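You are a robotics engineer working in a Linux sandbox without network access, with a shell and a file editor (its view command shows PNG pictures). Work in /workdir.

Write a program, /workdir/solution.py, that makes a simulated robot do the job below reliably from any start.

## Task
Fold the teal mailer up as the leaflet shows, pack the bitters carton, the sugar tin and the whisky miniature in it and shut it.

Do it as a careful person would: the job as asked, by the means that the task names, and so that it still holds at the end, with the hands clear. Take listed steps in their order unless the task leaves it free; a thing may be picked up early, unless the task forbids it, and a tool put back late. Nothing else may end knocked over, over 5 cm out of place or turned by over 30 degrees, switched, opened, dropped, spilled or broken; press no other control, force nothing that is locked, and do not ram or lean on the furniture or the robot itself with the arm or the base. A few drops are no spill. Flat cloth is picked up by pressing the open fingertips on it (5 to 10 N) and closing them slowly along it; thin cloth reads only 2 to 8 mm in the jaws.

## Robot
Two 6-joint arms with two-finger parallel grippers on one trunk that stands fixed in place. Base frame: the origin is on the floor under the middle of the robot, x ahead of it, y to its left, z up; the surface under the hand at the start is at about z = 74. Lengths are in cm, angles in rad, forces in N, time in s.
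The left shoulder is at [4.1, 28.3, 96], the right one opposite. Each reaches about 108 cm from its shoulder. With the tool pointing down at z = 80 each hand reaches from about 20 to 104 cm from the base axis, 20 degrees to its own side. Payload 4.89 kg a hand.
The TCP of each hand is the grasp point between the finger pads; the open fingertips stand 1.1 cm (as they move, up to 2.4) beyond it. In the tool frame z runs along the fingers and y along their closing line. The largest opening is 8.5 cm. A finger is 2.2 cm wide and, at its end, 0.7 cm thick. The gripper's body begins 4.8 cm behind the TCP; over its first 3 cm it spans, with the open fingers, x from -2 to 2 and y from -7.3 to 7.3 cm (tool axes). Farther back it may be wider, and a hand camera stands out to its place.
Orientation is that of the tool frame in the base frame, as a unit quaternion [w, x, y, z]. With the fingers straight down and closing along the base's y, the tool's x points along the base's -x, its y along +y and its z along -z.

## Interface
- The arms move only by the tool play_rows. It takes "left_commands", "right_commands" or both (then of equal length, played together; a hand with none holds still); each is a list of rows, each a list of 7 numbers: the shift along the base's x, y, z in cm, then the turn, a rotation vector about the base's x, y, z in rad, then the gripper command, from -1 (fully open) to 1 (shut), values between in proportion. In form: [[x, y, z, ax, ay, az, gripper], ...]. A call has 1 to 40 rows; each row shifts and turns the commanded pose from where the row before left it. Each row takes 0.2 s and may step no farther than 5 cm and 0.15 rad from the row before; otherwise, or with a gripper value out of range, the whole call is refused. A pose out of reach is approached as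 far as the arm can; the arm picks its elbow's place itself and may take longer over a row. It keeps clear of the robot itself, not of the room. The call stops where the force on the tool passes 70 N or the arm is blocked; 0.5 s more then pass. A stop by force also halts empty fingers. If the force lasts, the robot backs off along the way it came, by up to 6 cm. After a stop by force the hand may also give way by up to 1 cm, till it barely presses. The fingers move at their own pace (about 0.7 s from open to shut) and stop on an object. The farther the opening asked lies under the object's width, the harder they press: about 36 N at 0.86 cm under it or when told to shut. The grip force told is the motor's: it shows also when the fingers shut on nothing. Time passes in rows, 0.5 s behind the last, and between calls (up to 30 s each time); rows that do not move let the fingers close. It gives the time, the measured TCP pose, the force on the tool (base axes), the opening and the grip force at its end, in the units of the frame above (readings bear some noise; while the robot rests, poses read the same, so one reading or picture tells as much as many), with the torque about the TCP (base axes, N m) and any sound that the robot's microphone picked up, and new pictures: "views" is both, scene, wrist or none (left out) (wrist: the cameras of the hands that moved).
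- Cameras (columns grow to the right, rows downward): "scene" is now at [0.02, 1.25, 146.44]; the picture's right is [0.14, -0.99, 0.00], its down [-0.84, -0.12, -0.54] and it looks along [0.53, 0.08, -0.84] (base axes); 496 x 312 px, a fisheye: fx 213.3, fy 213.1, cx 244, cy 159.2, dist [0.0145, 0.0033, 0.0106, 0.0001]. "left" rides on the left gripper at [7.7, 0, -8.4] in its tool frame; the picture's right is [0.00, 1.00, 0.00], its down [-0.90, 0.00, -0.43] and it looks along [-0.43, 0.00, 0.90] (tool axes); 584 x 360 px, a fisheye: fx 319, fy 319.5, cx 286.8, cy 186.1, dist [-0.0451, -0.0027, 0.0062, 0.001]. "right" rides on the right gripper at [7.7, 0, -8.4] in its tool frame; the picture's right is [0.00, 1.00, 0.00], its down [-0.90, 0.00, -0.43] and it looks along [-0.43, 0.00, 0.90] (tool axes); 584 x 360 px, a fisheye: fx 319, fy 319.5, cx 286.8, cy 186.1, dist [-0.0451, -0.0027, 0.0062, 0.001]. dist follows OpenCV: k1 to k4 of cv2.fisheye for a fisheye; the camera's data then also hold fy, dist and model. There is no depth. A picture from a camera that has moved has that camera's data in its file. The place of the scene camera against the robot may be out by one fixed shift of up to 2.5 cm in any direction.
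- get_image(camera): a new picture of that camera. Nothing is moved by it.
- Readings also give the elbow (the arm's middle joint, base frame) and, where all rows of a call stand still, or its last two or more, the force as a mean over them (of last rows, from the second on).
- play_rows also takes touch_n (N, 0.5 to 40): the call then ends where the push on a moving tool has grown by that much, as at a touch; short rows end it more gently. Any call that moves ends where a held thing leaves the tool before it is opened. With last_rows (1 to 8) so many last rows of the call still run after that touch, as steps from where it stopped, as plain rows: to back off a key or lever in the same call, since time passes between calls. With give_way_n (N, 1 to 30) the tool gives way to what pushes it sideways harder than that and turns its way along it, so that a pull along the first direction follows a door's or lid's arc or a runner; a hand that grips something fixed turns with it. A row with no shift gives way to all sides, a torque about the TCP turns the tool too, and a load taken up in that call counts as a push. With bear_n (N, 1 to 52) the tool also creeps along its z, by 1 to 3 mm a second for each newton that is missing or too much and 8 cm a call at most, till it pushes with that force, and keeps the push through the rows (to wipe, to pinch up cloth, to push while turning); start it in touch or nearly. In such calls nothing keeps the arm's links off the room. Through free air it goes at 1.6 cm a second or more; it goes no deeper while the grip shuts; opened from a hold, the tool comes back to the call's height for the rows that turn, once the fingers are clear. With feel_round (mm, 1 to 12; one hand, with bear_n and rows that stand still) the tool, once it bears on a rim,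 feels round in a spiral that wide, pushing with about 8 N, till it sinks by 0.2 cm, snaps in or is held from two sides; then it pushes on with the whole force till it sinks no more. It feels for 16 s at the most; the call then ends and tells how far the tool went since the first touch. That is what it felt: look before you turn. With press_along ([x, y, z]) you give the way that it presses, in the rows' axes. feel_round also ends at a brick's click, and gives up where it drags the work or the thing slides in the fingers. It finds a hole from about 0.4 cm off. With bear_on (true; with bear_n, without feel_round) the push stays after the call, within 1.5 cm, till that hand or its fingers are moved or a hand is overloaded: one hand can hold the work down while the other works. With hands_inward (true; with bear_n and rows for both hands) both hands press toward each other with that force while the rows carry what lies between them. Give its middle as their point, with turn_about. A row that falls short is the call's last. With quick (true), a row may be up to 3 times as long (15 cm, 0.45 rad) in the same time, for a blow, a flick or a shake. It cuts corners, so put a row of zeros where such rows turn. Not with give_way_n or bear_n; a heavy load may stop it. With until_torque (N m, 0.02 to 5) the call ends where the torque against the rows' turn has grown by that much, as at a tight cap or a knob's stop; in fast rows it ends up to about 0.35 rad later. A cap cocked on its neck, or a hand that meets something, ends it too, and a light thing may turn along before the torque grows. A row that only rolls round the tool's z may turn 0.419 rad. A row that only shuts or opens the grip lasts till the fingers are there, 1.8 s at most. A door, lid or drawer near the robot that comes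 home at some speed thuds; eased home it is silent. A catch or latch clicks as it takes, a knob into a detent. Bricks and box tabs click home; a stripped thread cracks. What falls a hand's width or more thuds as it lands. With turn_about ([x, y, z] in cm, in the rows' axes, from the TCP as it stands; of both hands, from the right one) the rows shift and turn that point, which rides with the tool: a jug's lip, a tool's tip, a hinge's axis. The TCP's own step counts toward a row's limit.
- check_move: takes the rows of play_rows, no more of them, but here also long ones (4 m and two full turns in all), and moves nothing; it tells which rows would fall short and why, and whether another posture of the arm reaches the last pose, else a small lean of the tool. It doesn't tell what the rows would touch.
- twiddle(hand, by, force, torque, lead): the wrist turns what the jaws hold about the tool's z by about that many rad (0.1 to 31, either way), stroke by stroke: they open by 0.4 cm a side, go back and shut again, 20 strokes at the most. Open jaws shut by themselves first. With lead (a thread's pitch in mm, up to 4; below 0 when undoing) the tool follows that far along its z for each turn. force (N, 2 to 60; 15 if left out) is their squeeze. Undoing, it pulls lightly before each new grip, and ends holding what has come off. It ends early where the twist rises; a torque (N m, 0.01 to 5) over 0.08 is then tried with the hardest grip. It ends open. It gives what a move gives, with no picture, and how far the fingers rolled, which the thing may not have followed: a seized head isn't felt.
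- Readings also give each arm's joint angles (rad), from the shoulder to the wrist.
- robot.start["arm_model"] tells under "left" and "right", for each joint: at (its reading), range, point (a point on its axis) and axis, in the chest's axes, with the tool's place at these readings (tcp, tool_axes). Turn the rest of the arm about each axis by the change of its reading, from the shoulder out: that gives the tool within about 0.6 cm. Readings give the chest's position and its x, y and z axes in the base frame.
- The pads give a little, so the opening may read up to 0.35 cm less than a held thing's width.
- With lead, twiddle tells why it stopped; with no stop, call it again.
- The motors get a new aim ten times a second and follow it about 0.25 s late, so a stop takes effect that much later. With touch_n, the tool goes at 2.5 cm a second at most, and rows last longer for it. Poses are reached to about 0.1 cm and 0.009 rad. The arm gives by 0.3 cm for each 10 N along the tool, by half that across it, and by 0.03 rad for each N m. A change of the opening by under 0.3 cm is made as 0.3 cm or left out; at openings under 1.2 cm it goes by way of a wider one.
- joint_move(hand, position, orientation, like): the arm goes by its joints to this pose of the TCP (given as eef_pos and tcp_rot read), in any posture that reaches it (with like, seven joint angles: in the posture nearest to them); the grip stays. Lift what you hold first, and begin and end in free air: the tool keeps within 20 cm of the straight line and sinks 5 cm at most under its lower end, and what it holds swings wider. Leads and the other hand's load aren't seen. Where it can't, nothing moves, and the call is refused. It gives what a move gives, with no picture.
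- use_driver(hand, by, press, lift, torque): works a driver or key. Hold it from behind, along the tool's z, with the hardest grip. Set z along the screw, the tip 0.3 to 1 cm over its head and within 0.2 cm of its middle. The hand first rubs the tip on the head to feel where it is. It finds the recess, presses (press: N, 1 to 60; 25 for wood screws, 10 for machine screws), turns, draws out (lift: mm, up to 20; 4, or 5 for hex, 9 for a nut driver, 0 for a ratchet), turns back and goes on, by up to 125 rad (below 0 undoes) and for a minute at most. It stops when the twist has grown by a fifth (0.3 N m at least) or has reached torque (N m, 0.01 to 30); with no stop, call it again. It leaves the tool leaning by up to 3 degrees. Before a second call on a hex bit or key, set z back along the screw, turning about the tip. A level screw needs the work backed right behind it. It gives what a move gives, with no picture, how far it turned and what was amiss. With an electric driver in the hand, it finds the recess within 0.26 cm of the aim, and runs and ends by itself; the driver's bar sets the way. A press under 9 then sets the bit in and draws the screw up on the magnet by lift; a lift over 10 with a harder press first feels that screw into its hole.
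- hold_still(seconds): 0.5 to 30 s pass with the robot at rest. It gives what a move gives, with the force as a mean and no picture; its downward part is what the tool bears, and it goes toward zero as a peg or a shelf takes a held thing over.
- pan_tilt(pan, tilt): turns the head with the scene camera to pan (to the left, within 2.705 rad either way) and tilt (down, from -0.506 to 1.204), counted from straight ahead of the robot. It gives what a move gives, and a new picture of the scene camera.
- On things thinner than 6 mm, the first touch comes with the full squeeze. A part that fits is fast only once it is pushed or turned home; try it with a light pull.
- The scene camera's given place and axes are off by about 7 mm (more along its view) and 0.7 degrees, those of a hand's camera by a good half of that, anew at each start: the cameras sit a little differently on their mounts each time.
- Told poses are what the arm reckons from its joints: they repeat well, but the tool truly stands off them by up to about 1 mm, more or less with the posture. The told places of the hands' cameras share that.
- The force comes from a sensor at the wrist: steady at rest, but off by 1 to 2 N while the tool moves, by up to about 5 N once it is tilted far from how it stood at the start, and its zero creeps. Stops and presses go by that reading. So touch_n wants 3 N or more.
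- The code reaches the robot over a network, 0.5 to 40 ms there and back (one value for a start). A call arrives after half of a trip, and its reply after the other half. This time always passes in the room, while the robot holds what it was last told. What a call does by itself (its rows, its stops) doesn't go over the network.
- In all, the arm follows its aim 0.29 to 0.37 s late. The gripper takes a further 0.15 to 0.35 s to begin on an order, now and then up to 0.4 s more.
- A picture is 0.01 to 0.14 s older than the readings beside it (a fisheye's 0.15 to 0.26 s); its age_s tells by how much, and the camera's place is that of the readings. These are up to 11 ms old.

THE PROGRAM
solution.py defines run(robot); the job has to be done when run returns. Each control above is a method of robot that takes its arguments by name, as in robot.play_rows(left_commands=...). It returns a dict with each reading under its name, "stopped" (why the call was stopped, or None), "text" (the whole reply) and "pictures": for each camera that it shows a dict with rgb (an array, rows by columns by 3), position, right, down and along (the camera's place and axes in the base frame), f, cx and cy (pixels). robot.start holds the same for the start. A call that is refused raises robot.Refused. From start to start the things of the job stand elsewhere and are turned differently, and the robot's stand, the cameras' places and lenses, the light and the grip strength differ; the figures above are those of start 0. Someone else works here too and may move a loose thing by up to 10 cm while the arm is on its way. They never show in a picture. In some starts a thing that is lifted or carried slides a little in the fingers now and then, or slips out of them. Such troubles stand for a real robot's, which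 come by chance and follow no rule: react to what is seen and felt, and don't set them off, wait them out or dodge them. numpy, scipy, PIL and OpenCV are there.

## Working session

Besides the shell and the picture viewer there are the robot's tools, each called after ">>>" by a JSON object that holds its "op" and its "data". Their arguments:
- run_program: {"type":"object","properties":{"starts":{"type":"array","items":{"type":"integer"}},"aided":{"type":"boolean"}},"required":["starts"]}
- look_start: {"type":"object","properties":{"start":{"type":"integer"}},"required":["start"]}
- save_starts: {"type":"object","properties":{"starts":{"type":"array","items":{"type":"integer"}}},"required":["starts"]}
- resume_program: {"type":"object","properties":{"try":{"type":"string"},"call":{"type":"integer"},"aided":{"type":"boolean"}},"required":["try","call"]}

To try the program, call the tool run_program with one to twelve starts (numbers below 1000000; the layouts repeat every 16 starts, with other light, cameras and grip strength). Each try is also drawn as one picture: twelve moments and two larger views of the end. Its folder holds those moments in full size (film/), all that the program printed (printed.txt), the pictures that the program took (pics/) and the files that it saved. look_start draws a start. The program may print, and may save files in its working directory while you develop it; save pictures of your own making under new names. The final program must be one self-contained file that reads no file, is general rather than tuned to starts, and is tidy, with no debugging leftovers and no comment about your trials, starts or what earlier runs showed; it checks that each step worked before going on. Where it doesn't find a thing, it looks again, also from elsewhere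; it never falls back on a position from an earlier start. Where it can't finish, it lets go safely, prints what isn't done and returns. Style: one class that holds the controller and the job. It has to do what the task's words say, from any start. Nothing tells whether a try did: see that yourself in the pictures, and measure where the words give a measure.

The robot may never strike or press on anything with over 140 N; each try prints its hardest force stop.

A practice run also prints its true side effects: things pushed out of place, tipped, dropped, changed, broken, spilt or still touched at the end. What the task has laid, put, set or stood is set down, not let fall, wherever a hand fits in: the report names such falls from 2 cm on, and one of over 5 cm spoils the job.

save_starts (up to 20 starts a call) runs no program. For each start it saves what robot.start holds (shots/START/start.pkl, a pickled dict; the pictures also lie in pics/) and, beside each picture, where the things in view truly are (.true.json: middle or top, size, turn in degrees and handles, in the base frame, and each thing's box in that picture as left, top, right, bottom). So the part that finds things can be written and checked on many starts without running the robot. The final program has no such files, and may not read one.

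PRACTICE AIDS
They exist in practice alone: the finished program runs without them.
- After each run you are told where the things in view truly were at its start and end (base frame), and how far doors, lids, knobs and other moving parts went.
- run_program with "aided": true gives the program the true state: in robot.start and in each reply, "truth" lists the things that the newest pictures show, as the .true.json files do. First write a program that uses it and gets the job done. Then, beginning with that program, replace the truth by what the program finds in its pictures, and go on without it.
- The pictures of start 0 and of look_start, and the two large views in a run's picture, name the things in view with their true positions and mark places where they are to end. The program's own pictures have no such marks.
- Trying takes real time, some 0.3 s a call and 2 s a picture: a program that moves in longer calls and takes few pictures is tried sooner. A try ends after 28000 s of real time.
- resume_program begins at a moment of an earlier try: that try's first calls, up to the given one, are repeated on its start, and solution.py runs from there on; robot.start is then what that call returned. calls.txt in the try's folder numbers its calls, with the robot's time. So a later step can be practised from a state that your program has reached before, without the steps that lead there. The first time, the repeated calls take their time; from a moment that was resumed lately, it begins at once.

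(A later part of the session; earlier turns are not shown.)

>>> {"op": "run_program", "data": {"starts": [16,17,18,19,20,21,22,23,24,25,26,27]}}

```text
start 16: the program ran to its end; ended at 590 s after 304 calls; force stops 0; side effects: none; picture: runs/051_start16/film.png
truly, at the start (base frame, cm): teal mailer middle [60.6, 5.2, 74.1], turned -81.0 degrees; bitters carton middle [70.7, -33.0, 74.9], turned -9.0 degrees; teal mailer inside top [61.0, 5.3, 74.3], turned -81.0 degrees; sugar tin middle [56.6, -27.0, 74.9], turned -95.0 degrees; whisky miniature middle [75.1, 43.9, 75.0], turned 24.0 degrees; teal mailer right inner wall middle [63.6, -14.3, 74.1], turned to 0.0 degrees (shut 90.0, open 0.0); teal mailer right wall top middle [63.0, -10.8, 74.1], turned to 0.0 degrees (shut 90.0, open 0.0); teal mailer left back ear middle [67.6, 17.9, 74.1], turned to 0.0 degrees (shut 90.0, open 0.0); teal mailer left wall top middle [58.2, 21.2, 74.1], turned to 0.0 degrees (shut 90.0, open 0.0); teal mailer left inner wall middle [57.7, 24.7, 74.1], turned to 0.0 degrees (shut 90.0, open 0.0); teal mailer left outer wall middle [58.8, 17.7, 74.1], turned to -0.0 degrees (shut 90.0, open 0.0); teal mailer right outer wall middle [62.5, -7.2, 74.1], turned to -0.0 degrees (shut 90.0, open 0.0); teal mailer right front ear middle [53.7, -7.5, 74.1], turned to -0.0 degrees (shut 90.0, open 0.0); teal mailer left lid wing middle [76.5, 18.3, 74.1], turned to 0.0 degrees (shut 90.0, open 0.0); teal mailer back wall middle [69.4, 6.5, 74.1], turned to -0.0 degrees (shut 90.0, open 0.0); teal mailer right back ear middle [71.0, -4.8, 74.1], turned to 0.0 degrees (shut 90.0, open 0.0)
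truly, at the end (base frame, cm): teal mailer right wall top middle [56.3, -9.3, 80.6], turned to 92.4 degrees (shut 90.0, open 0.0); teal mailer left wall top middle [56.3, 8.7, 80.6], turned to 92.7 degrees (shut 90.0, open 0.0); teal mailer right lid wing middle [56.4, -8.5, 78.0], turned to 89.2 degrees (shut 90.0, open 0.0); teal mailer left lid wing middle [56.4, 8.0, 78.0], turned to 89.1 degrees (shut 90.0, open 0.0); teal mailer right outer wall middle [56.3, -9.6, 77.4], turned to 89.6 degrees (shut 90.0, open 0.0); teal mailer left outer wall middle [56.3, 9.1, 77.4], turned to 89.6 degrees (shut 90.0, open 0.0); teal mailer right inner wall middle [56.3, -8.9, 77.4], turned to 87.0 degrees (shut 90.0, open 0.0); teal mailer left inner wall middle [56.3, 8.4, 77.4], turned to 86.7 degrees (shut 90.0, open 0.0); teal mailer lid middle [56.3, -0.3, 80.4], turned to 91.2 degrees (shut 90.0, open 0.0); teal mailer front wall middle [50.6, -0.3, 77.4], turned to 89.3 degrees (shut 90.0, open 0.0); teal mailer back wall middle [61.9, -0.3, 77.4], turned to 91.1 degrees (shut 90.0, open 0.0)
truly, parts that move: teal mailer right inner wall turns from 90 (shut) to 0 (open) degrees: 0 at the start, 0 to 106.5 on the way, 87 at the end; teal mailer right wall top turns from 90 (shut) to 0 (open) degrees: 0 at the start, -0.9 to 98.4 on the way, 92.4 at the end; teal mailer left back ear turns from 90 (shut) to 0 (open) degrees: 0 at the start, -31.8 to 142.8 on the way, 89.5 at the end; teal mailer left wall top turns from 90 (shut) to 0 (open) degrees: 0 at the start, -0.4 to 98.6 on the way, 92.7 at the end; teal mailer left inner wall turns from 90 (shut) to 0 (open) degrees: 0 at the start, 0 to 106.7 on the way, 86.7 at the end; teal mailer left outer wall turns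 from 90 (shut) to 0 (open) degrees: -0 at the start, -0 to 90.4 on the way, 89.6 at the end; teal mailer right outer wall turns from 90 (shut) to 0 (open) degrees: -0 at the start, -0 to 90.4 on the way, 89.6 at the end; teal mailer right front ear turns from 90 (shut) to 0 (open) degrees: -0 at the start, -17.6 to 150.7 on the way, 89.5 at the end
The mailer is folded, packed and shut.

start 17: the program ran to its end; ended at 598 s after 298 calls; force stops 0; side effects: none; picture: runs/051_start17/film.png
truly, at the start (base frame, cm): teal mailer middle [74.2, -13.7, 74.1], turned -63.0 degrees; bitters carton middle [75.3, -45.9, 74.9], turned -174.0 degrees; teal mailer inside top [74.5, -13.5, 74.3], turned -63.0 degrees; sugar tin middle [64.2, -47.2, 74.9], turned 134.0 degrees; whisky miniature middle [84.8, 33.4, 75.0], turned -11.0 degrees; teal mailer left inner wall middle [65.3, 4.0, 74.1], turned to 0.0 degrees (shut 90.0, open 0.0); teal mailer left wall top middle [66.9, 0.8, 74.1], turned to 0.0 degrees (shut 90.0, open 0.0); teal mailer left outer wall middle [68.5, -2.4, 74.1], turned to -0.0 degrees (shut 90.0, open 0.0); teal mailer left front ear middle [61.2, -7.3, 74.1], turned to -0.0 degrees (shut 90.0, open 0.0); teal mailer left back ear middle [76.8, 0.6, 74.1], turned to 0.0 degrees (shut 90.0, open 0.0); teal mailer left lid wing middle [85.2, 3.8, 74.1], turned to 0.0 degrees (shut 90.0, open 0.0); teal mailer right front ear middle [71.5, -27.9, 74.1], turned to -0.0 degrees (shut 90.0, open 0.0); teal mailer front wall middle [66.3, -17.6, 74.1], turned to 0.0 degrees (shut 90.0, open 0.0); teal mailer back wall middle [82.2, -9.6, 74.1], turned to -0.0 degrees (shut 90.0, open 0.0); teal mailer lid middle [90.0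, -5.7, 74.1], turned to -0.0 degrees (shut 90.0, open 0.0); teal mailer right inner wall middle [83.1, -31.3, 74.1], turned to 0.0 degrees (shut 90.0, open 0.0)
truly, at the end (base frame, cm): teal mailer right wall top middle [66.3, -8.8, 80.6], turned to 90.5 degrees (shut 90.0, open 0.0); teal mailer left wall top middle [65.7, 9.2, 80.6], turned to 92.7 degrees (shut 90.0, open 0.0); teal mailer right lid wing middle [66.4, -8.1, 78.0], turned to 89.1 degrees (shut 90.0, open 0.0); teal mailer left lid wing middle [65.8, 8.4, 78.0], turned to 89.1 degrees (shut 90.0, open 0.0); teal mailer left outer wall middle [65.7, 9.5, 77.4], turned to 89.6 degrees (shut 90.0, open 0.0); teal mailer right outer wall middle [66.3, -9.2, 77.4], turned to 89.6 degrees (shut 90.0, open 0.0); teal mailer right inner wall middle [66.3, -8.5, 77.4], turned to 88.9 degrees (shut 90.0, open 0.0); teal mailer left inner wall middle [65.7, 8.8, 77.4], turned to 86.7 degrees (shut 90.0, open 0.0); teal mailer lid middle [66.0, 0.2, 80.4], turned to 91.1 degrees (shut 90.0, open 0.0); teal mailer front wall middle [60.3, 0.0, 77.4], turned to 89.2 degrees (shut 90.0, open 0.0); teal mailer back wall middle [71.6, 0.4, 77.4], turned to 91.1 degrees (shut 90.0, open 0.0)
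truly, parts that move: teal mailer left inner wall turns from 90 (shut) to 0 (open) degrees: 0 at the start, -0.3 to 102.5 on the way, 86.7 at the end; teal mailer left wall top turns from 90 (shut) to 0 (open) degrees: 0 at the start, -0.3 to 99.4 on the way, 92.7 at the end; teal mailer left outer wall turns from 90 (shut) to 0 (open) degrees: -0 at the start, -0 to 90.4 on the way, 89.6 at the end; teal mailer left front ear turns from 90 (shut) to 0 (open) degrees: -0 at the start, -18.6 to 151 on the way, 89.5 at the end; teal mailer left back ear turns from 90 (shut) to 0 (open) degrees: 0 at the start, -32.2 to 143.5 on the way, 89.5 at the end; teal mailer left lid wing turns from 90 (shut) to 0 (open) degrees: 0 at the start, 0 to 150.8 on the way, 89.1 at the end; teal mailer right front ear turns from 90 (shut) to 0 (open) degrees: -0 at the start, -18.6 to 152.6 on the way, 89.5 at the end; teal mailer front wall turns from 90 (shut) to 0 (open) degrees: 0 at the start, -3.5 to 143.2 on the way, 89.2 at the end
The mailer is folded, packed and shut.

start 18: the program ran to its end; ended at 627 s after 317 calls; force stops 0; side effects: none; picture: runs/051_start18/film.png
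truly, at the start (base frame, cm): teal mailer middle [77.2, -2.3, 74.1], turned -23.0 degrees; bitters carton middle [67.3, -33.2, 74.9], turned 158.0 degrees; teal mailer inside top [77.4, -1.9, 74.3], turned -23.0 degrees; sugar tin middle [66.2, -21.1, 74.9], turned 107.0 degrees; whisky miniature middle [73.9, 34.9, 75.0], turned 73.0 degrees; teal mailer left lid wing middle [74.3, 18.1, 74.1], turned to 0.0 degrees (shut 90.0, open 0.0); teal mailer left back ear middle [70.0, 10.2, 74.1], turned to 0.0 degrees (shut 90.0, open 0.0); teal mailer left inner wall middle [59.0, 5.3, 74.1], turned to -0.0 degrees (shut 90.0, open 0.0); teal mailer left wall top middle [62.3, 4.0, 74.1], turned to -0.0 degrees (shut 90.0, open 0.0); teal mailer left outer wall middle [65.6, 2.6, 74.1], turned to -0.0 degrees (shut 90.0, open 0.0); teal mailer lid middle [84.0, 14.0, 74.1], turned to -0.0 degrees (shut 90.0, open 0.0); teal mailer back wall middle [80.7, 5.9, 74.1], turned to -0.0 degrees (shut 90.0, open 0.0); teal mailer tuck flap middle [87.3, 21.7, 74.1], turned to -0.0 degrees (shut 90.0, open 0.0); teal mailer left front ear middle [63.2, -5.9, 74.1], turned to -0.0 degrees (shut 90.0, open 0.0); teal mailer front wall middle [73.8, -10.5, 74.1], turned to 0.0 degrees (shut 90.0, open 0.0)
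truly, at the end (base frame, cm): teal mailer left wall top middle [65.6, 9.1, 80.6], turned to 92.5 degrees (shut 90.0, open 0.0); teal mailer right wall top middle [66.0, -8.9, 80.6], turned to 92.1 degrees (shut 90.0, open 0.0); teal mailer left lid wing middle [65.7, 8.3, 78.1], turned to 89.4 degrees (shut 90.0, open 0.0); teal mailer right lid wing middle [66.1, -8.1, 78.0], turned to 89.1 degrees (shut 90.0, open 0.0); teal mailer left outer wall middle [65.6, 9.4, 77.4], turned to 89.6 degrees (shut 90.0, open 0.0); teal mailer right outer wall middle [66.0, -9.3, 77.4], turned to 89.6 degrees (shut 90.0, open 0.0); teal mailer left inner wall middle [65.6, 8.7, 77.4], turned to 86.8 degrees (shut 90.0, open 0.0); teal mailer right inner wall middle [66.0, -8.5, 77.4], turned to 87.3 degrees (shut 90.0, open 0.0); teal mailer lid middle [65.8, 0.1, 80.5], turned to 90.9 degrees (shut 90.0, open 0.0); teal mailer front wall middle [60.1, 0.0, 77.4], turned to 89.2 degrees (shut 90.0, open 0.0); teal mailer back wall middle [71.4, 0.2, 77.4], turned to 91.2 degrees (shut 90.0, open 0.0)
truly, parts that move: teal mailer left lid wing turns from 90 (shut) to 0 (open) degrees: 0 at the start, 0 to 152.5 on the way, 89.4 at the end; teal mailer left back ear turns from 90 (shut) to 0 (open) degrees: 0 at the start, -31.7 to 146.8 on the way, 89.5 at the end; teal mailer left inner wall turns from 90 (shut) to 0 (open) degrees: -0 at the start, -0 to 106.2 on the way, 86.8 at the end; teal mailer left wall top turns from 90 (shut) to 0 (open) degrees: -0 at the start, -0.3 to 98.8 on the way, 92.5 at the end; teal mailer left outer wall turns from 90 (shut) to 0 (open) degrees: -0 at the start, -0 to 90.4 on the way, 89.6 at the end; teal mailer lid turns from 90 (shut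) to 0 (open) degrees: -0 at the start, -2.6 to 90.9 on the way, 90.9 at the end; teal mailer back wall turns from 90 (shut) to 0 (open) degrees: -0 at the start, -0.5 to 149.2 on the way, 91.2 at the end; teal mailer tuck flap turns from 90 (shut) to 0 (open) degrees: -0 at the start, -0 to 128.3 on the way, 88.7 at the end
The mailer is folded, packed and shut.

start 19: the program ran to its end; ended at 600 s after 309 calls; force stops 0; side effects: none; picture: runs/051_start19/film.png
truly, at the start (base frame, cm): teal mailer middle [71.9, 10.0, 74.1], turned -29.0 degrees; bitters carton middle [83.6, -23.5, 74.9], turned -143.0 degrees; teal mailer inside top [72.1, 10.3, 74.3], turned -29.0 degrees; sugar tin middle [52.9, -0.5, 74.9], turned -138.0 degrees; whisky miniature middle [56.4, 43.0, 75.0], turned -140.0 degrees; teal mailer left inner wall middle [54.7, 19.5, 74.1], turned to 0.0 degrees (shut 90.0, open 0.0); teal mailer left wall top middle [57.8, 17.8, 74.1], turned to 0.0 degrees (shut 90.0, open 0.0); teal mailer left back ear middle [66.1, 23.2, 74.1], turned to 0.0 degrees (shut 90.0, open 0.0); teal mailer left lid wing middle [71.1, 30.6, 74.1], turned to 0.0 degrees (shut 90.0, open 0.0); teal mailer left outer wall middle [60.9, 16.0, 74.1], turned to -0.0 degrees (shut 90.0, open 0.0); teal mailer left front ear middle [57.6, 7.8, 74.1], turned to -0.0 degrees (shut 90.0, open 0.0); teal mailer back wall middle [76.2, 17.8, 74.1], turned to -0.0 degrees (shut 90.0, open 0.0); teal mailer lid middle [80.4, 25.5, 74.1], turned to -0.0 degrees (shut 90.0, open 0.0); teal mailer front wall middle [67.7, 2.2, 74.1], turned to 0.0 degrees (shut 90.0, open 0.0); teal mailer right front ear middle [77.8, -3.2, 74.1], turned to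 -0.0 degrees (shut 90.0, open 0.0); teal mailer tuck flap middle [84.5, 32.8, 74.1], turned to -0.0 degrees (shut 90.0, open 0.0)
truly, at the end (base frame, cm): teal mailer left wall top middle [55.7, 9.1, 80.6], turned to 92.9 degrees (shut 90.0, open 0.0); teal mailer right wall top middle [56.5, -8.9, 80.6], turned to 91.8 degrees (shut 90.0, open 0.0); teal mailer left lid wing middle [55.8, 8.4, 78.0], turned to 89.1 degrees (shut 90.0, open 0.0); teal mailer right lid wing middle [56.6, -8.1, 78.0], turned to 89.1 degrees (shut 90.0, open 0.0); teal mailer left outer wall middle [55.7, 9.5, 77.4], turned to 89.6 degrees (shut 90.0, open 0.0); teal mailer right outer wall middle [56.5, -9.2, 77.4], turned to 89.6 degrees (shut 90.0, open 0.0); teal mailer left inner wall middle [55.7, 8.8, 77.4], turned to 86.4 degrees (shut 90.0, open 0.0); teal mailer right inner wall middle [56.5, -8.5, 77.4], turned to 87.6 degrees (shut 90.0, open 0.0); teal mailer lid middle [56.1, 0.1, 80.4], turned to 91.3 degrees (shut 90.0, open 0.0); teal mailer front wall middle [50.4, -0.1, 77.4], turned to 89.3 degrees (shut 90.0, open 0.0); teal mailer back wall middle [61.7, 0.4, 77.4], turned to 91.1 degrees (shut 90.0, open 0.0)
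truly, parts that move: teal mailer left inner wall turns from 90 (shut) to 0 (open) degrees: 0 at the start, 0 to 108.3 on the way, 86.4 at the end; teal mailer left wall top turns from 90 (shut) to 0 (open) degrees: 0 at the start, -0.4 to 98.5 on the way, 92.9 at the end; teal mailer left back ear turns from 90 (shut) to 0 (open) degrees: 0 at the start, -33.5 to 144.7 on the way, 89.5 at the end; teal mailer left lid wing turns from 90 (shut) to 0 (open) degrees: 0 at the start, 0 to 150.9 on the way, 89.1 at the end; teal mailer left outer wall turns from 90 (shut) to 0 (open) degrees: -0 at the start, -0 to 90.3 on the way, 89.6 at the end; teal mailer left front ear turns from 90 (shut) to 0 (open) degrees: -0 at the start, -18.3 to 150.6 on the way, 89.5 at the end; teal mailer back wall turns from 90 (shut) to 0 (open) degrees: -0 at the start, -0.5 to 149.7 on the way, 91.1 at the end; teal mailer lid turns from 90 (shut) to 0 (open) degrees: -0 at the start, -2.8 to 91.3 on the way, 91.3 at the end
The mailer is folded, packed and shut.

start 20: the program ran to its end; ended at 724 s after 382 calls; force stops 0; side effects: none; picture: runs/051_start20/film.png
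truly, at the start (base frame, cm): teal mailer middle [68.3, -12.7, 74.1], turned 120.0 degrees; bitters carton middle [74.3, -41.1, 74.9], turned 12.0 degrees; teal mailer inside top [68.0, -12.9, 74.3], turned 120.0 degrees; sugar tin middle [61.6, -54.1, 74.9], turned -148.0 degrees; whisky miniature middle [79.8, 23.2, 75.0], turned -35.0 degrees; teal mailer left lid wing middle [58.4, -30.8, 74.1], turned to 0.0 degrees (shut 90.0, open 0.0); teal mailer left back ear middle [66.6, -27.0, 74.1], turned to 0.0 degrees (shut 90.0, open 0.0); teal mailer right inner wall middle [58.3, 4.3, 74.1], turned to 0.0 degrees (shut 90.0, open 0.0); teal mailer right wall top middle [60.1, 1.3, 74.1], turned to 0.0 degrees (shut 90.0, open 0.0); teal mailer right outer wall middle [61.9, -1.8, 74.1], turned to -0.0 degrees (shut 90.0, open 0.0); teal mailer right back ear middle [54.9, -7.2, 74.1], turned to 0.0 degrees (shut 90.0, open 0.0); teal mailer lid middle [53.1, -21.6, 74.1], turned to -0.0 degrees (shut 90.0, open 0.0); teal mailer tuck flap middle [45.9, -25.8, 74.1], turned to -0.0 degrees (shut 90.0, open 0.0); teal mailer right front ear middle [70.1, 1.7, 74.1], turned to -0.0 degrees (shut 90.0, open 0.0); teal mailer left wall top middle [76.5, -26.7, 74.1], turned to 0.0 degrees (shut 90.0, open 0.0); teal mailer left inner wall middle [78.3, -29.7, 74.1], turned to 0.0 degrees (shut 90.0, open 0.0)
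truly, at the end (base frame, cm): teal mailer right wall top middle [61.6, -8.8, 80.6], turned to 93.1 degrees (shut 90.0, open 0.0); teal mailer left wall top middle [61.1, 9.2, 80.6], turned to 92.6 degrees (shut 90.0, open 0.0); teal mailer right lid wing middle [61.6, -8.0, 78.1], turned to 89.4 degrees (shut 90.0, open 0.0); teal mailer left lid wing middle [61.2, 8.4, 78.1], turned to 89.8 degrees (shut 90.0, open 0.0); teal mailer right outer wall middle [61.6, -9.2, 77.4], turned to 89.6 degrees (shut 90.0, open 0.0); teal mailer left outer wall middle [61.0, 9.5, 77.4], turned to 89.6 degrees (shut 90.0, open 0.0); teal mailer right inner wall middle [61.5, -8.4, 77.4], turned to 86.2 degrees (shut 90.0, open 0.0); teal mailer left inner wall middle [61.1, 8.8, 77.4], turned to 86.8 degrees (shut 90.0, open 0.0); teal mailer lid middle [61.3, 0.2, 80.5], turned to 90.5 degrees (shut 90.0, open 0.0); teal mailer front wall middle [55.6, 0.0, 77.4], turned to 89.4 degrees (shut 90.0, open 0.0); teal mailer back wall middle [66.9, 0.4, 77.4], turned to 91.0 degrees (shut 90.0, open 0.0)
truly, parts that move: teal mailer left lid wing turns from 90 (shut) to 0 (open) degrees: 0 at the start, 0 to 152.6 on the way, 89.8 at the end; teal mailer left back ear turns from 90 (shut) to 0 (open) degrees: 0 at the start, -32 to 147.7 on the way, 89.5 at the end; teal mailer right inner wall turns from 90 (shut) to 0 (open) degrees: 0 at the start, 0 to 104.9 on the way, 86.2 at the end; teal mailer right wall top turns from 90 (shut) to 0 (open) degrees: 0 at the start, -0.9 to 98.8 on the way, 93.1 at the end; teal mailer right outer wall turns from 90 (shut) to 0 (open) degrees: -0 at the start, -0.1 to 90.3 on the way, 89.6 at the end; teal mailer right back ear turns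 from 90 (shut) to 0 (open) degrees: 0 at the start, -32.9 to 149 on the way, 89.5 at the end; teal mailer lid turns from 90 (shut) to 0 (open) degrees: -0 at the start, -3.1 to 90.6 on the way, 90.5 at the end; teal mailer tuck flap turns from 90 (shut) to 0 (open) degrees: -0 at the start, -0 to 125.6 on the way, 89.1 at the end
Letting go: stopped in row 9 (right hand): the held thing left the tool; the commanded pose is now the measured one
The mailer is folded, packed and shut.

start 21: the program ran to its end; ended at 612 s after 308 calls; force stops 0; side effects: none; picture: runs/051_start21/film.png
truly, at the start (base frame, cm): teal mailer middle [58.0, 0.2, 74.1], turned -103.0 degrees; bitters carton middle [76.8, -24.0, 74.9], turned 90.0 degrees; teal mailer inside top [58.4, 0.1, 74.3], turned -103.0 degrees; sugar tin middle [88.3, -33.0, 74.9], turned -141.0 degrees; whisky miniature middle [78.2, 34.3, 75.0], turned -149.0 degrees; teal mailer left wall top middle [61.8, 16.0, 74.1], turned to 0.0 degrees (shut 90.0, open 0.0); teal mailer left inner wall middle [62.6, 19.4, 74.1], turned to 0.0 degrees (shut 90.0, open 0.0); teal mailer left outer wall middle [60.9, 12.5, 74.1], turned to -0.0 degrees (shut 90.0, open 0.0); teal mailer left front ear middle [52.2, 13.4, 74.1], turned to -0.0 degrees (shut 90.0, open 0.0); teal mailer left back ear middle [69.2, 9.4, 74.1], turned to 0.0 degrees (shut 90.0, open 0.0); teal mailer front wall middle [49.4, 2.2, 74.1], turned to 0.0 degrees (shut 90.0, open 0.0); teal mailer right inner wall middle [53.5, -19.0, 74.1], turned to 0.0 degrees (shut 90.0, open 0.0); teal mailer right lid wing middle [72.8, -14.2, 74.1], turned to 0.0 degrees (shut 90.0, open 0.0); teal mailer back wall middle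 [66.7, -1.8, 74.1], turned to -0.0 degrees (shut 90.0, open 0.0); teal mailer right back ear middle [63.9, -13.0, 74.1], turned to 0.0 degrees (shut 90.0, open 0.0); teal mailer right wall top middle [54.3, -15.5, 74.1], turned to 0.0 degrees (shut 90.0, open 0.0)
truly, at the end (base frame, cm): teal mailer left wall top middle [55.8, 9.2, 80.6], turned to 93.0 degrees (shut 90.0, open 0.0); teal mailer right wall top middle [55.8, -8.8, 80.6], turned to 92.2 degrees (shut 90.0, open 0.0); teal mailer left lid wing middle [55.9, 8.5, 78.1], turned to 89.0 degrees (shut 90.0, open 0.0); teal mailer right lid wing middle [55.8, -8.0, 78.1], turned to 89.0 degrees (shut 90.0, open 0.0); teal mailer left outer wall middle [55.8, 9.6, 77.4], turned to 89.6 degrees (shut 90.0, open 0.0); teal mailer right outer wall middle [55.8, -9.1, 77.4], turned to 89.6 degrees (shut 90.0, open 0.0); teal mailer left inner wall middle [55.8, 8.9, 77.4], turned to 86.4 degrees (shut 90.0, open 0.0); teal mailer right inner wall middle [55.8, -8.4, 77.4], turned to 87.2 degrees (shut 90.0, open 0.0); teal mailer lid middle [55.8, 0.2, 80.5], turned to 90.0 degrees (shut 90.0, open 0.0); teal mailer front wall middle [50.1, 0.2, 77.4], turned to 89.2 degrees (shut 90.0, open 0.0); teal mailer back wall middle [61.4, 0.2, 77.4], turned to 91.1 degrees (shut 90.0, open 0.0)
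truly, parts that move: teal mailer left wall top turns from 90 (shut) to 0 (open) degrees: 0 at the start, -0.4 to 99.2 on the way, 93 at the end; teal mailer left inner wall turns from 90 (shut) to 0 (open) degrees: 0 at the start, 0 to 107.5 on the way, 86.4 at the end; teal mailer left outer wall turns from 90 (shut) to 0 (open) degrees: -0 at the start, -0 to 90.3 on the way, 89.6 at the end; teal mailer left front ear turns from 90 (shut) to 0 (open) degrees: -0 at the start, -18.8 to 154.4 on the way, 89.5 at the end; teal mailer left back ear turns from 90 (shut) to 0 (open) degrees: 0 at the start, -33 to 147 on the way, 89.5 at the end; teal mailer front wall turns from 90 (shut) to 0 (open) degrees: 0 at the start, -3.6 to 143.3 on the way, 89.2 at the end; teal mailer right inner wall turns from 90 (shut) to 0 (open) degrees: 0 at the start, 0 to 109.8 on the way, 87.2 at the end; teal mailer right lid wing turns from 90 (shut) to 0 (open) degrees: 0 at the start, 0 to 148.7 on the way, 89 at the end
The mailer is folded, packed and shut.

start 22: the program ran to its end; ended at 574 s after 288 calls; force stops 0; side effects: none; picture: runs/051_start22/film.png
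truly, at the start (base frame, cm): teal mailer middle [71.4, 1.5, 74.1], turned -114.0 degrees; bitters carton middle [53.0, -42.5, 74.9], turned -85.0 degrees; teal mailer inside top [71.8, 1.3, 74.3], turned -114.0 degrees; sugar tin middle [73.9, -38.0, 74.9], turned 16.0 degrees; whisky miniature middle [61.4, 33.8, 75.0], turned -69.0 degrees; teal mailer left front ear middle [68.1, 15.5, 74.1], turned to -0.0 degrees (shut 90.0, open 0.0); teal mailer left inner wall middle [79.4, 19.5, 74.1], turned to 0.0 degrees (shut 90.0, open 0.0); teal mailer left wall top middle [78.0, 16.2, 74.1], turned to 0.0 degrees (shut 90.0, open 0.0); teal mailer left outer wall middle [76.6, 13.0, 74.1], turned to -0.0 degrees (shut 90.0, open 0.0); teal mailer right inner wall middle [63.4, -16.5, 74.1], turned to 0.0 degrees (shut 90.0, open 0.0); teal mailer front wall middle [63.3, 5.1, 74.1], turned to 0.0 degrees (shut 90.0, open 0.0); teal mailer right wall top middle [64.8, -13.3, 74.1], turned to 0.0 degrees (shut 90.0, open 0.0); teal mailer right outer wall middle [66.3, -10.1, 74.1], turned to -0.0 degrees (shut 90.0, open 0.0); teal mailer left back ear middle [84.1, 8.4, 74.1], turned to 0.0 degrees (shut 90.0, open 0.0); teal mailer right front ear middle [58.7, -5.5, 74.1], turned to -0.0 degrees (shut 90.0, open 0.0); teal mailer right back ear middle [74.7, -12.6, 74.1], turned to 0.0 degrees (shut 90.0, open 0.0)
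truly, at the end (base frame, cm): teal mailer right wall top middle [55.8, -9.0, 80.6], turned to 91.8 degrees (shut 90.0, open 0.0); teal mailer left wall top middle [56.0, 9.0, 80.6], turned to 92.5 degrees (shut 90.0, open 0.0); teal mailer right lid wing middle [55.9, -8.3, 78.1], turned to 89.0 degrees (shut 90.0, open 0.0); teal mailer left lid wing middle [56.1, 8.2, 78.1], turned to 89.0 degrees (shut 90.0, open 0.0); teal mailer right outer wall middle [55.8, -9.4, 77.4], turned to 89.6 degrees (shut 90.0, open 0.0); teal mailer left outer wall middle [56.1, 9.3, 77.4], turned to 89.6 degrees (shut 90.0, open 0.0); teal mailer right inner wall middle [55.8, -8.7, 77.4], turned to 87.6 degrees (shut 90.0, open 0.0); teal mailer left inner wall middle [56.0, 8.6, 77.4], turned to 86.9 degrees (shut 90.0, open 0.0); teal mailer lid middle [56.0, 0.0, 80.5], turned to 90.0 degrees (shut 90.0, open 0.0); teal mailer front wall middle [50.2, 0.1, 77.4], turned to 89.2 degrees (shut 90.0, open 0.0); teal mailer back wall middle [61.5, -0.1, 77.4], turned to 91.2 degrees (shut 90.0, open 0.0)
truly, parts that move: teal mailer left front ear turns from 90 (shut) to 0 (open) degrees: -0 at the start, -18.1 to 152.7 on the way, 89.5 at the end; teal mailer left inner wall turns from 90 (shut) to 0 (open) degrees: 0 at the start, 0 to 108.5 on the way, 86.9 at the end; teal mailer left wall top turns from 90 (shut) to 0 (open) degrees: 0 at the start, -0.3 to 99 on the way, 92.5 at the end; teal mailer left outer wall turns from 90 (shut) to 0 (open) degrees: -0 at the start, -0 to 90.4 on the way, 89.6 at the end; teal mailer right inner wall turns from 90 (shut) to 0 (open) degrees: 0 at the start, 0 to 109.6 on the way, 87.6 at the end; teal mailer front wall turns from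 90 (shut) to 0 (open) degrees: 0 at the start, -4 to 143 on the way, 89.2 at the end; teal mailer right wall top turns from 90 (shut) to 0 (open) degrees: 0 at the start, -0.8 to 94.1 on the way, 91.8 at the end; teal mailer right outer wall turns from 90 (shut) to 0 (open) degrees: -0 at the start, -0 to 90.4 on the way, 89.6 at the end
The mailer is folded, packed and shut.

start 23: the program ran to its end; ended at 637 s after 322 calls; force stops 0; side effects: none; picture: runs/051_start23/film.png
truly, at the start (base frame, cm): teal mailer middle [68.2, -1.1, 74.1], turned -104.0 degrees; bitters carton middle [91.1, -24.7, 74.9], turned 106.0 degrees; teal mailer inside top [68.6, -1.2, 74.3], turned -104.0 degrees; sugar tin middle [74.2, -40.9, 74.9], turned -62.0 degrees; whisky miniature middle [73.6, 28.7, 75.0], turned 44.0 degrees; teal mailer right inner wall middle [63.3, -20.2, 74.1], turned to 0.0 degrees (shut 90.0, open 0.0); teal mailer right wall top middle [64.2, -16.8, 74.1], turned to 0.0 degrees (shut 90.0, open 0.0); teal mailer left inner wall middle [73.1, 18.0, 74.1], turned to 0.0 degrees (shut 90.0, open 0.0); teal mailer left wall top middle [72.2, 14.6, 74.1], turned to 0.0 degrees (shut 90.0, open 0.0); teal mailer left front ear middle [62.6, 12.2, 74.1], turned to -0.0 degrees (shut 90.0, open 0.0); teal mailer left outer wall middle [71.3, 11.1, 74.1], turned to -0.0 degrees (shut 90.0, open 0.0); teal mailer right outer wall middle [65.1, -13.3, 74.1], turned to -0.0 degrees (shut 90.0, open 0.0); teal mailer right back ear middle [73.9, -14.4, 74.1], turned to 0.0 degrees (shut 90.0, open 0.0); teal mailer left back ear middle [79.6, 7.9, 74.1], turned to 0.0 degrees (shut 90.0, open 0.0); teal mailer right front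 ear middle [56.9, -10.1, 74.1], turned to -0.0 degrees (shut 90.0, open 0.0); teal mailer front wall middle [59.6, 1.1, 74.1], turned to 0.0 degrees (shut 90.0, open 0.0)
truly, at the end (base frame, cm): teal mailer left wall top middle [60.8, 9.1, 80.6], turned to 92.7 degrees (shut 90.0, open 0.0); teal mailer right wall top middle [60.7, -9.0, 80.6], turned to 91.0 degrees (shut 90.0, open 0.0); teal mailer left lid wing middle [60.8, 8.3, 78.2], turned to 89.0 degrees (shut 90.0, open 0.0); teal mailer right lid wing middle [60.8, -8.2, 78.2], turned to 89.0 degrees (shut 90.0, open 0.0); teal mailer left outer wall middle [60.8, 9.4, 77.4], turned to 89.6 degrees (shut 90.0, open 0.0); teal mailer right outer wall middle [60.7, -9.3, 77.4], turned to 89.6 degrees (shut 90.0, open 0.0); teal mailer left inner wall middle [60.8, 8.7, 77.4], turned to 86.6 degrees (shut 90.0, open 0.0); teal mailer right inner wall middle [60.7, -8.6, 77.4], turned to 88.4 degrees (shut 90.0, open 0.0); teal mailer lid middle [60.8, 0.1, 80.6], turned to 89.7 degrees (shut 90.0, open 0.0); teal mailer tuck flap middle [55.4, 0.1, 77.6], turned to 90.0 degrees (shut 90.0, open 0.0); teal mailer front wall middle [55.1, 0.1, 77.4], turned to 89.2 degrees (shut 90.0, open 0.0); teal mailer back wall middle [66.3, 0.0, 77.4], turned to 91.1 degrees (shut 90.0, open 0.0)
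truly, parts that move: teal mailer right inner wall turns from 90 (shut) to 0 (open) degrees: 0 at the start, 0 to 109.6 on the way, 88.4 at the end; teal mailer right wall top turns from 90 (shut) to 0 (open) degrees: 0 at the start, -0.9 to 95.3 on the way, 91 at the end; teal mailer left inner wall turns from 90 (shut) to 0 (open) degrees: 0 at the start, 0 to 106.3 on the way, 86.6 at the end; teal mailer left wall top turns from 90 (shut) to 0 (open) degrees: 0 at the start, -0.5 to 99.2 on the way, 92.7 at the end; teal mailer left front ear turns from 90 (shut) to 0 (open) degrees: -0 at the start, -19.6 to 150.9 on the way, 89.5 at the end; teal mailer left outer wall turns from 90 (shut) to 0 (open) degrees: -0 at the start, -0 to 90.4 on the way, 89.6 at the end; teal mailer right outer wall turns from 90 (shut) to 0 (open) degrees: -0 at the start, -0 to 90.4 on the way, 89.6 at the end; teal mailer right back ear turns from 90 (shut) to 0 (open) degrees: 0 at the start, -33.3 to 146.3 on the way, 89.5 at the end
The mailer is folded, packed and shut.

start 24: the program ran to its end; ended at 636 s after 326 calls; force stops 0; side effects: none; picture: runs/051_start24/film.png
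truly, at the start (base frame, cm): teal mailer middle [66.1, 3.9, 74.1], turned -154.0 degrees; bitters carton middle [70.5, -39.7, 74.9], turned 91.0 degrees; teal mailer inside top [66.2, 3.6, 74.3], turned -154.0 degrees; sugar tin middle [65.2, -26.5, 74.9], turned 100.0 degrees; whisky miniature middle [55.8, 30.3, 75.0], turned -166.0 degrees; teal mailer front wall middle [62.2, 11.9, 74.1], turned to 0.0 degrees (shut 90.0, open 0.0); teal mailer left front ear middle [72.6, 16.8, 74.1], turned to -0.0 degrees (shut 90.0, open 0.0); teal mailer right front ear middle [51.9, 6.8, 74.1], turned to -0.0 degrees (shut 90.0, open 0.0); teal mailer left outer wall middle [77.4, 9.4, 74.1], turned to -0.0 degrees (shut 90.0, open 0.0); teal mailer right lid wing middle [64.2, -16.6, 74.1], turned to 0.0 degrees (shut 90.0, open 0.0); teal mailer left wall top middle [80.6, 11.0, 74.1], turned to 0.0 degrees (shut 90.0, open 0.0); teal mailer left inner wall middle [83.8, 12.5, 74.1], turned to 0.0 degrees (shut 90.0, open 0.0); teal mailer right outer wall middle [54.7, -1.6, 74.1], turned to -0.0 degrees (shut 90.0, open 0.0); teal mailer tuck flap middle [77.4, -19.5, 74.1], turned to -0.0 degrees (shut 90.0, open 0.0); teal mailer right back ear middle [59.5, -9.0, 74.1], turned to 0.0 degrees (shut 90.0, open 0.0); teal mailer lid middle [73.7, -12.0, 74.1], turned to -0.0 degrees (shut 90.0, open 0.0)
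truly, at the end (base frame, cm): teal mailer left wall top middle [55.5, 9.1, 80.6], turned to 92.8 degrees (shut 90.0, open 0.0); teal mailer right wall top middle [55.4, -9.0, 80.6], turned to 92.2 degrees (shut 90.0, open 0.0); teal mailer left lid wing middle [55.5, 8.3, 78.1], turned to 89.1 degrees (shut 90.0, open 0.0); teal mailer right lid wing middle [55.5, -8.2, 78.1], turned to 89.1 degrees (shut 90.0, open 0.0); teal mailer left outer wall middle [55.5, 9.4, 77.4], turned to 89.6 degrees (shut 90.0, open 0.0); teal mailer right outer wall middle [55.4, -9.3, 77.4], turned to 89.6 degrees (shut 90.0, open 0.0); teal mailer left inner wall middle [55.5, 8.7, 77.4], turned to 86.5 degrees (shut 90.0, open 0.0); teal mailer right inner wall middle [55.4, -8.6, 77.4], turned to 87.2 degrees (shut 90.0, open 0.0); teal mailer lid middle [55.5, 0.0, 80.5], turned to 90.2 degrees (shut 90.0, open 0.0); teal mailer front wall middle [49.7, 0.1, 77.4], turned to 89.2 degrees (shut 90.0, open 0.0); teal mailer back wall middle [61.0, 0.0, 77.4], turned to 91.2 degrees (shut 90.0, open 0.0)
truly, parts that move: teal mailer front wall turns from 90 (shut) to 0 (open) degrees: 0 at the start, -3.5 to 144.4 on the way, 89.2 at the end; teal mailer left front ear turns from 90 (shut) to 0 (open) degrees: -0 at the start, -22.1 to 150.7 on the way, 89.5 at the end; teal mailer right front ear turns from 90 (shut) to 0 (open) degrees: -0 at the start, -22.1 to 154.1 on the way, 89.5 at the end; teal mailer left outer wall turns from 90 (shut) to 0 (open) degrees: -0 at the start, -0 to 90.4 on the way, 89.6 at the end; teal mailer right lid wing turns from 90 (shut) to 0 (open) degrees: 0 at the start, 0 to 150.3 on the way, 89.1 at the end; teal mailer left wall top turns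 from 90 (shut) to 0 (open) degrees: 0 at the start, -0.3 to 99.1 on the way, 92.8 at the end; teal mailer left inner wall turns from 90 (shut) to 0 (open) degrees: 0 at the start, 0 to 106.3 on the way, 86.5 at the end; teal mailer right outer wall turns from 90 (shut) to 0 (open) degrees: -0 at the start, -0 to 90.4 on the way, 89.6 at the end
The mailer is folded, packed and shut.

start 25: the program ran to its end; ended at 495 s after 271 calls; force stops 0; side effects: none; picture: runs/051_start25/film.png
truly, at the start (base frame, cm): teal mailer middle [63.2, -0.3, 74.1], turned -110.0 degrees; bitters carton middle [71.6, -30.6, 74.9], turned 12.0 degrees; teal mailer inside top [63.5, -0.5, 74.3], turned -110.0 degrees; sugar tin middle [50.7, -33.4, 74.9], turned 163.0 degrees; whisky miniature middle [52.6, 25.8, 75.0], turned -103.0 degrees; teal mailer left front ear middle [58.9, 13.5, 74.1], turned to -0.0 degrees (shut 90.0, open 0.0); teal mailer left inner wall middle [70.0, 18.1, 74.1], turned to 0.0 degrees (shut 90.0, open 0.0); teal mailer left wall top middle [68.8, 14.8, 74.1], turned to 0.0 degrees (shut 90.0, open 0.0); teal mailer right inner wall middle [56.3, -18.8, 74.1], turned to 0.0 degrees (shut 90.0, open 0.0); teal mailer right lid wing middle [76.0, -16.4, 74.1], turned to 0.0 degrees (shut 90.0, open 0.0); teal mailer left outer wall middle [67.5, 11.5, 74.1], turned to -0.0 degrees (shut 90.0, open 0.0); teal mailer right back ear middle [67.4, -14.2, 74.1], turned to 0.0 degrees (shut 90.0, open 0.0); teal mailer right wall top middle [57.5, -15.5, 74.1], turned to 0.0 degrees (shut 90.0, open 0.0); teal mailer front wall middle [54.8, 2.7, 74.1], turned to 0.0 degrees (shut 90.0, open 0.0); teal mailer right outer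 wall middle [58.8, -12.1, 74.1], turned to -0.0 degrees (shut 90.0, open 0.0); teal mailer left back ear middle [75.4, 7.4, 74.1], turned to 0.0 degrees (shut 90.0, open 0.0)
truly, at the end (base frame, cm): teal mailer middle [54.6, -0.3, 74.1], turned -89.0 degrees; bitters carton middle [54.9, 5.5, 75.2], turned 2.0 degrees; teal mailer inside top [55.0, -0.3, 74.3], turned -89.0 degrees; sugar tin middle [53.4, -12.5, 74.9], turned 168.0 degrees; whisky miniature middle [53.1, 37.1, 75.0], turned -180.0 degrees; teal mailer left lid wing middle [60.4, 10.4, 86.2], turned to 1.0 degrees (shut 90.0, open 0.0); teal mailer right lid wing middle [60.6, -10.8, 86.2], turned to 0.1 degrees (shut 90.0, open 0.0); teal mailer tuck flap middle [60.8, -0.2, 94.5], turned to 0.5 degrees (shut 90.0, open 0.0); teal mailer right wall top middle [54.7, -9.3, 80.6], turned to 93.3 degrees (shut 90.0, open 0.0); teal mailer left wall top middle [54.6, 8.8, 80.6], turned to 93.2 degrees (shut 90.0, open 0.0); teal mailer lid middle [60.5, -0.2, 86.1], turned to -1.2 degrees (shut 90.0, open 0.0); teal mailer right front ear middle [51.6, -9.3, 77.3], turned to 89.5 degrees (shut 90.0, open 0.0); teal mailer left outer wall middle [54.6, 9.1, 77.4], turned to 89.6 degrees (shut 90.0, open 0.0); teal mailer right outer wall middle [54.7, -9.6, 77.4], turned to 89.6 degrees (shut 90.0, open 0.0); teal mailer left front ear middle [51.4, 8.7, 77.3], turned to 89.5 degrees (shut 90.0, open 0.0); teal mailer right inner wall middle [54.7, -8.9, 77.4], turned to 86.0 degrees (shut 90.0, open 0.0)
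truly, parts that move: teal mailer left front ear turns from 90 (shut) to 0 (open) degrees: -0 at the start, -17.2 to 150 on the way, 89.5 at the end; teal mailer left inner wall turns from 90 (shut) to 0 (open) degrees: 0 at the start, 0 to 104.1 on the way, 86.2 at the end; teal mailer left wall top turns from 90 (shut) to 0 (open) degrees: 0 at the start, -0.5 to 99.4 on the way, 93.2 at the end; teal mailer right inner wall turns from 90 (shut) to 0 (open) degrees: 0 at the start, 0 to 105.1 on the way, 86 at the end; teal mailer right lid wing turns from 90 (shut) to 0 (open) degrees: 0 at the start, 0 to 0.1 on the way, 0.1 at the end; teal mailer left outer wall turns from 90 (shut) to 0 (open) degrees: -0 at the start, -0 to 90.3 on the way, 89.6 at the end; teal mailer right back ear turns from 90 (shut) to 0 (open) degrees: 0 at the start, -34.2 to 147.7 on the way, 89.5 at the end; teal mailer right wall top turns from 90 (shut) to 0 (open) degrees: 0 at the start, -0.8 to 98.7 on the way, 93.3 at the end
Letting go: stopped in row 8 (right hand): the held thing left the tool; the commanded pose is now the measured one
Letting go: stopped in row 5 (right hand): the force on the tool changed by as much as was asked; the commanded pose now lies on the row's line, as far along as the tool got
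Letting go: stopped in row 5 (right hand): the force on the tool changed by as much as was asked; the commanded pose now lies on the row's line, as far along as the tool got
Not done: pack the sugar tin; pack the whisky miniature; fold the left wing in; fold the right wing in; shut the lid.

start 26: the program ran to its end; ended at 598 s after 288 calls; force stops 0; side effects: none; picture: runs/051_start26/film.png
truly, at the start (base frame, cm): teal mailer middle [70.5, -12.2, 74.1], turned -118.0 degrees; bitters carton middle [74.0, -38.1, 74.9], turned 15.0 degrees; teal mailer inside top [70.9, -12.4, 74.3], turned -118.0 degrees; sugar tin middle [61.0, -46.5, 74.9], turned 78.0 degrees; whisky miniature middle [87.4, 27.5, 75.0], turned 80.0 degrees; teal mailer right inner wall middle [61.3, -29.6, 74.1], turned to 0.0 degrees (shut 90.0, open 0.0); teal mailer right wall top middle [62.9, -26.5, 74.1], turned to 0.0 degrees (shut 90.0, open 0.0); teal mailer right outer wall middle [64.6, -23.3, 74.1], turned to -0.0 degrees (shut 90.0, open 0.0); teal mailer right front ear middle [57.4, -18.2, 74.1], turned to -0.0 degrees (shut 90.0, open 0.0); teal mailer left front ear middle [68.2, 2.1, 74.1], turned to -0.0 degrees (shut 90.0, open 0.0); teal mailer right back ear middle [72.9, -26.4, 74.1], turned to 0.0 degrees (shut 90.0, open 0.0); teal mailer front wall middle [62.7, -8.0, 74.1], turned to 0.0 degrees (shut 90.0, open 0.0); teal mailer left wall top middle [78.1, 2.1, 74.1], turned to 0.0 degrees (shut 90.0, open 0.0); teal mailer left outer wall middle [76.4, -1.0, 74.1], turned to -0.0 degrees (shut 90.0, open 0.0); teal mailer left inner wall middle [79.7, 5.2, 74.1], turned to 0.0 degrees (shut 90.0, open 0.0); teal mailer right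 lid wing middle [81.1, -29.8, 74.1], turned to 0.0 degrees (shut 90.0, open 0.0)
truly, at the end (base frame, cm): teal mailer left wall top middle [61.3, 9.2, 80.6], turned to 92.9 degrees (shut 90.0, open 0.0); teal mailer right wall top middle [61.0, -8.9, 80.6], turned to 92.2 degrees (shut 90.0, open 0.0); teal mailer left lid wing middle [61.4, 8.4, 78.1], turned to 89.1 degrees (shut 90.0, open 0.0); teal mailer right lid wing middle [61.1, -8.1, 78.1], turned to 89.1 degrees (shut 90.0, open 0.0); teal mailer left outer wall middle [61.3, 9.5, 77.4], turned to 89.6 degrees (shut 90.0, open 0.0); teal mailer right outer wall middle [61.0, -9.2, 77.4], turned to 89.6 degrees (shut 90.0, open 0.0); teal mailer left inner wall middle [61.3, 8.8, 77.4], turned to 86.5 degrees (shut 90.0, open 0.0); teal mailer right inner wall middle [61.0, -8.5, 77.4], turned to 87.2 degrees (shut 90.0, open 0.0); teal mailer lid middle [61.2, 0.1, 80.5], turned to 90.3 degrees (shut 90.0, open 0.0); teal mailer front wall middle [55.5, 0.3, 77.4], turned to 89.4 degrees (shut 90.0, open 0.0); teal mailer back wall middle [66.7, 0.0, 77.4], turned to 91.0 degrees (shut 90.0, open 0.0)
truly, parts that move: teal mailer right inner wall turns from 90 (shut) to 0 (open) degrees: 0 at the start, 0 to 108.8 on the way, 87.2 at the end; teal mailer right wall top turns from 90 (shut) to 0 (open) degrees: 0 at the start, -0.8 to 98.4 on the way, 92.2 at the end; teal mailer right outer wall turns from 90 (shut) to 0 (open) degrees: -0 at the start, -0 to 90.4 on the way, 89.6 at the end; teal mailer right front ear turns from 90 (shut) to 0 (open) degrees: -0 at the start, -19.9 to 147.6 on the way, 89.5 at the end; teal mailer left front ear turns from 90 (shut) to 0 (open) degrees: -0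 at the start, -19.9 to 153.9 on the way, 89.5 at the end; teal mailer right back ear turns from 90 (shut) to 0 (open) degrees: 0 at the start, -33.1 to 146.9 on the way, 89.5 at the end; teal mailer front wall turns from 90 (shut) to 0 (open) degrees: 0 at the start, -3.7 to 143.6 on the way, 89.4 at the end; teal mailer left wall top turns from 90 (shut) to 0 (open) degrees: 0 at the start, -0.3 to 99.4 on the way, 92.9 at the end
The mailer is folded, packed and shut.

start 27: the program ran to its end; ended at 635 s after 316 calls; force stops 0; side effects: none; picture: runs/051_start27/film.png
truly, at the start (base frame, cm): teal mailer middle [57.1, 5.6, 74.1], turned -101.0 degrees; bitters carton middle [73.3, -25.9, 74.9], turned 167.0 degrees; teal mailer inside top [57.5, 5.5, 74.3], turned -101.0 degrees; sugar tin middle [86.6, -13.8, 74.9], turned 34.0 degrees; whisky miniature middle [71.7, 34.9, 75.0], turned 3.0 degrees; teal mailer left inner wall middle [60.8, 24.9, 74.1], turned to 0.0 degrees (shut 90.0, open 0.0); teal mailer left wall top middle [60.1, 21.5, 74.1], turned to 0.0 degrees (shut 90.0, open 0.0); teal mailer left outer wall middle [59.5, 17.9, 74.1], turned to -0.0 degrees (shut 90.0, open 0.0); teal mailer left back ear middle [67.9, 15.2, 74.1], turned to 0.0 degrees (shut 90.0, open 0.0); teal mailer left front ear middle [50.7, 18.5, 74.1], turned to -0.0 degrees (shut 90.0, open 0.0); teal mailer right inner wall middle [53.4, -13.8, 74.1], turned to 0.0 degrees (shut 90.0, open 0.0); teal mailer right wall top middle [54.1, -10.3, 74.1], turned to 0.0 degrees (shut 90.0, open 0.0); teal mailer left lid wing middle [76.4, 12.7, 74.1], turned to 0.0 degrees (shut 90.0, open 0.0); teal mailer right back ear middle [63.6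, -7.4, 74.1], turned to 0.0 degrees (shut 90.0, open 0.0); teal mailer right outer wall middle [54.7, -6.8, 74.1], turned to -0.0 degrees (shut 90.0, open 0.0); teal mailer back wall middle [65.9, 3.9, 74.1], turned to -0.0 degrees (shut 90.0, open 0.0)
truly, at the end (base frame, cm): teal mailer left wall top middle [55.2, 9.2, 80.6], turned to 93.1 degrees (shut 90.0, open 0.0); teal mailer right wall top middle [55.8, -8.8, 80.6], turned to 90.9 degrees (shut 90.0, open 0.0); teal mailer left lid wing middle [55.3, 8.5, 78.1], turned to 89.1 degrees (shut 90.0, open 0.0); teal mailer right lid wing middle [55.8, -8.0, 78.1], turned to 89.1 degrees (shut 90.0, open 0.0); teal mailer left outer wall middle [55.2, 9.6, 77.4], turned to 89.6 degrees (shut 90.0, open 0.0); teal mailer right outer wall middle [55.8, -9.1, 77.4], turned to 89.6 degrees (shut 90.0, open 0.0); teal mailer left inner wall middle [55.2, 8.9, 77.4], turned to 86.2 degrees (shut 90.0, open 0.0); teal mailer right inner wall middle [55.8, -8.4, 77.4], turned to 88.5 degrees (shut 90.0, open 0.0); teal mailer lid middle [55.5, 0.2, 80.5], turned to 90.4 degrees (shut 90.0, open 0.0); teal mailer front wall middle [49.8, 0.0, 77.4], turned to 89.2 degrees (shut 90.0, open 0.0); teal mailer back wall middle [61.1, 0.4, 77.4], turned to 91.2 degrees (shut 90.0, open 0.0)
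truly, parts that move: teal mailer left inner wall turns from 90 (shut) to 0 (open) degrees: 0 at the start, 0 to 107.2 on the way, 86.2 at the end; teal mailer left wall top turns from 90 (shut) to 0 (open) degrees: 0 at the start, -0.3 to 99.3 on the way, 93.1 at the end; teal mailer left outer wall turns from 90 (shut) to 0 (open) degrees: -0 at the start, -0.1 to 90.4 on the way, 89.6 at the end; teal mailer left back ear turns from 90 (shut) to 0 (open) degrees: 0 at the start, -33.6 to 147.2 on the way, 89.5 at the end; teal mailer left front ear turns from 90 (shut) to 0 (open) degrees: -0 at the start, -18.6 to 150.7 on the way, 89.5 at the end; teal mailer right inner wall turns from 90 (shut) to 0 (open) degrees: 0 at the start, 0 to 108.4 on the way, 88.5 at the end; teal mailer right wall top turns from 90 (shut) to 0 (open) degrees: 0 at the start, -0.8 to 93.9 on the way, 90.9 at the end; teal mailer left lid wing turns from 90 (shut) to 0 (open) degrees: 0 at the start, 0 to 149.3 on the way, 89.1 at the end
The mailer is folded, packed and shut.
```

```bash
cd /workdir; cp dev/job.py dev/job_v4.py; cp solution.py dev/solution_051.py
tail -42 runs/051_start25/calls.txt | awk '{printf "%s %s %s; ",$1,$2,$4}'; ls runs/051_start25/pics | grep png | tail -22 | tr '\n' ' '; tail -60 runs/051_start20/calls.txt | head -2; ls runs/051_start20/film
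```

```text
230 445.0 play_rows; 231 447.6 play_rows; 232 447.6 get_image; 233 449.8 play_rows; 234 451.6 play_rows; 235 451.6 get_image; 236 451.6 get_image; 237 451.6 get_image; 238 454.7 play_rows; 239 454.7 get_image; 240 456.3 play_rows; 241 456.3 get_image; 242 458.0 play_rows; 243 458.8 play_rows; 244 460.4 play_rows; 245 461.4 play_rows; 246 464.4 play_rows; 247 468.4 play_rows; 248 468.4 get_image; 249 468.4 get_image; 250 468.4 get_image; 251 471.7 play_rows; 252 474.3 play_rows; 253 474.3 get_image; 254 476.4 play_rows; 255 478.1 play_rows; 256 478.1 get_image; 257 478.2 get_image; 258 478.2 get_image; 259 481.2 play_rows; 260 481.2 get_image; 261 482.8 play_rows; 262 482.8 get_image; 263 484.6 play_rows; 264 485.4 play_rows; 265 487.0 play_rows; 266 488.2 play_rows; 267 491.2 play_rows; 268 495.2 play_rows; 269 495.2 get_image; 270 495.2 get_image; 271 495.2 get_image; 252_scene.png 259_left.png 260_right.png 261_scene.png 264_right.png 267_left.png 268_right.png 269_scene.png 271_right.png 273_right.png 280_left.png 281_right.png 282_scene.png 285_right.png 288_left.png 289_right.png 290_scene.png 292_right.png 294_right.png 301_left.png 302_right.png 303_scene.png 323 596.2 s play_rows
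324 598.0 s play_rows
00_0s.png
01_34s.png
02_73s.png
03_104s.png
04_151s.png
05_246s.png
06_347s.png
07_433s.png
08_493s.png
09_556s.png
10_637s.png
11_724s.png
```

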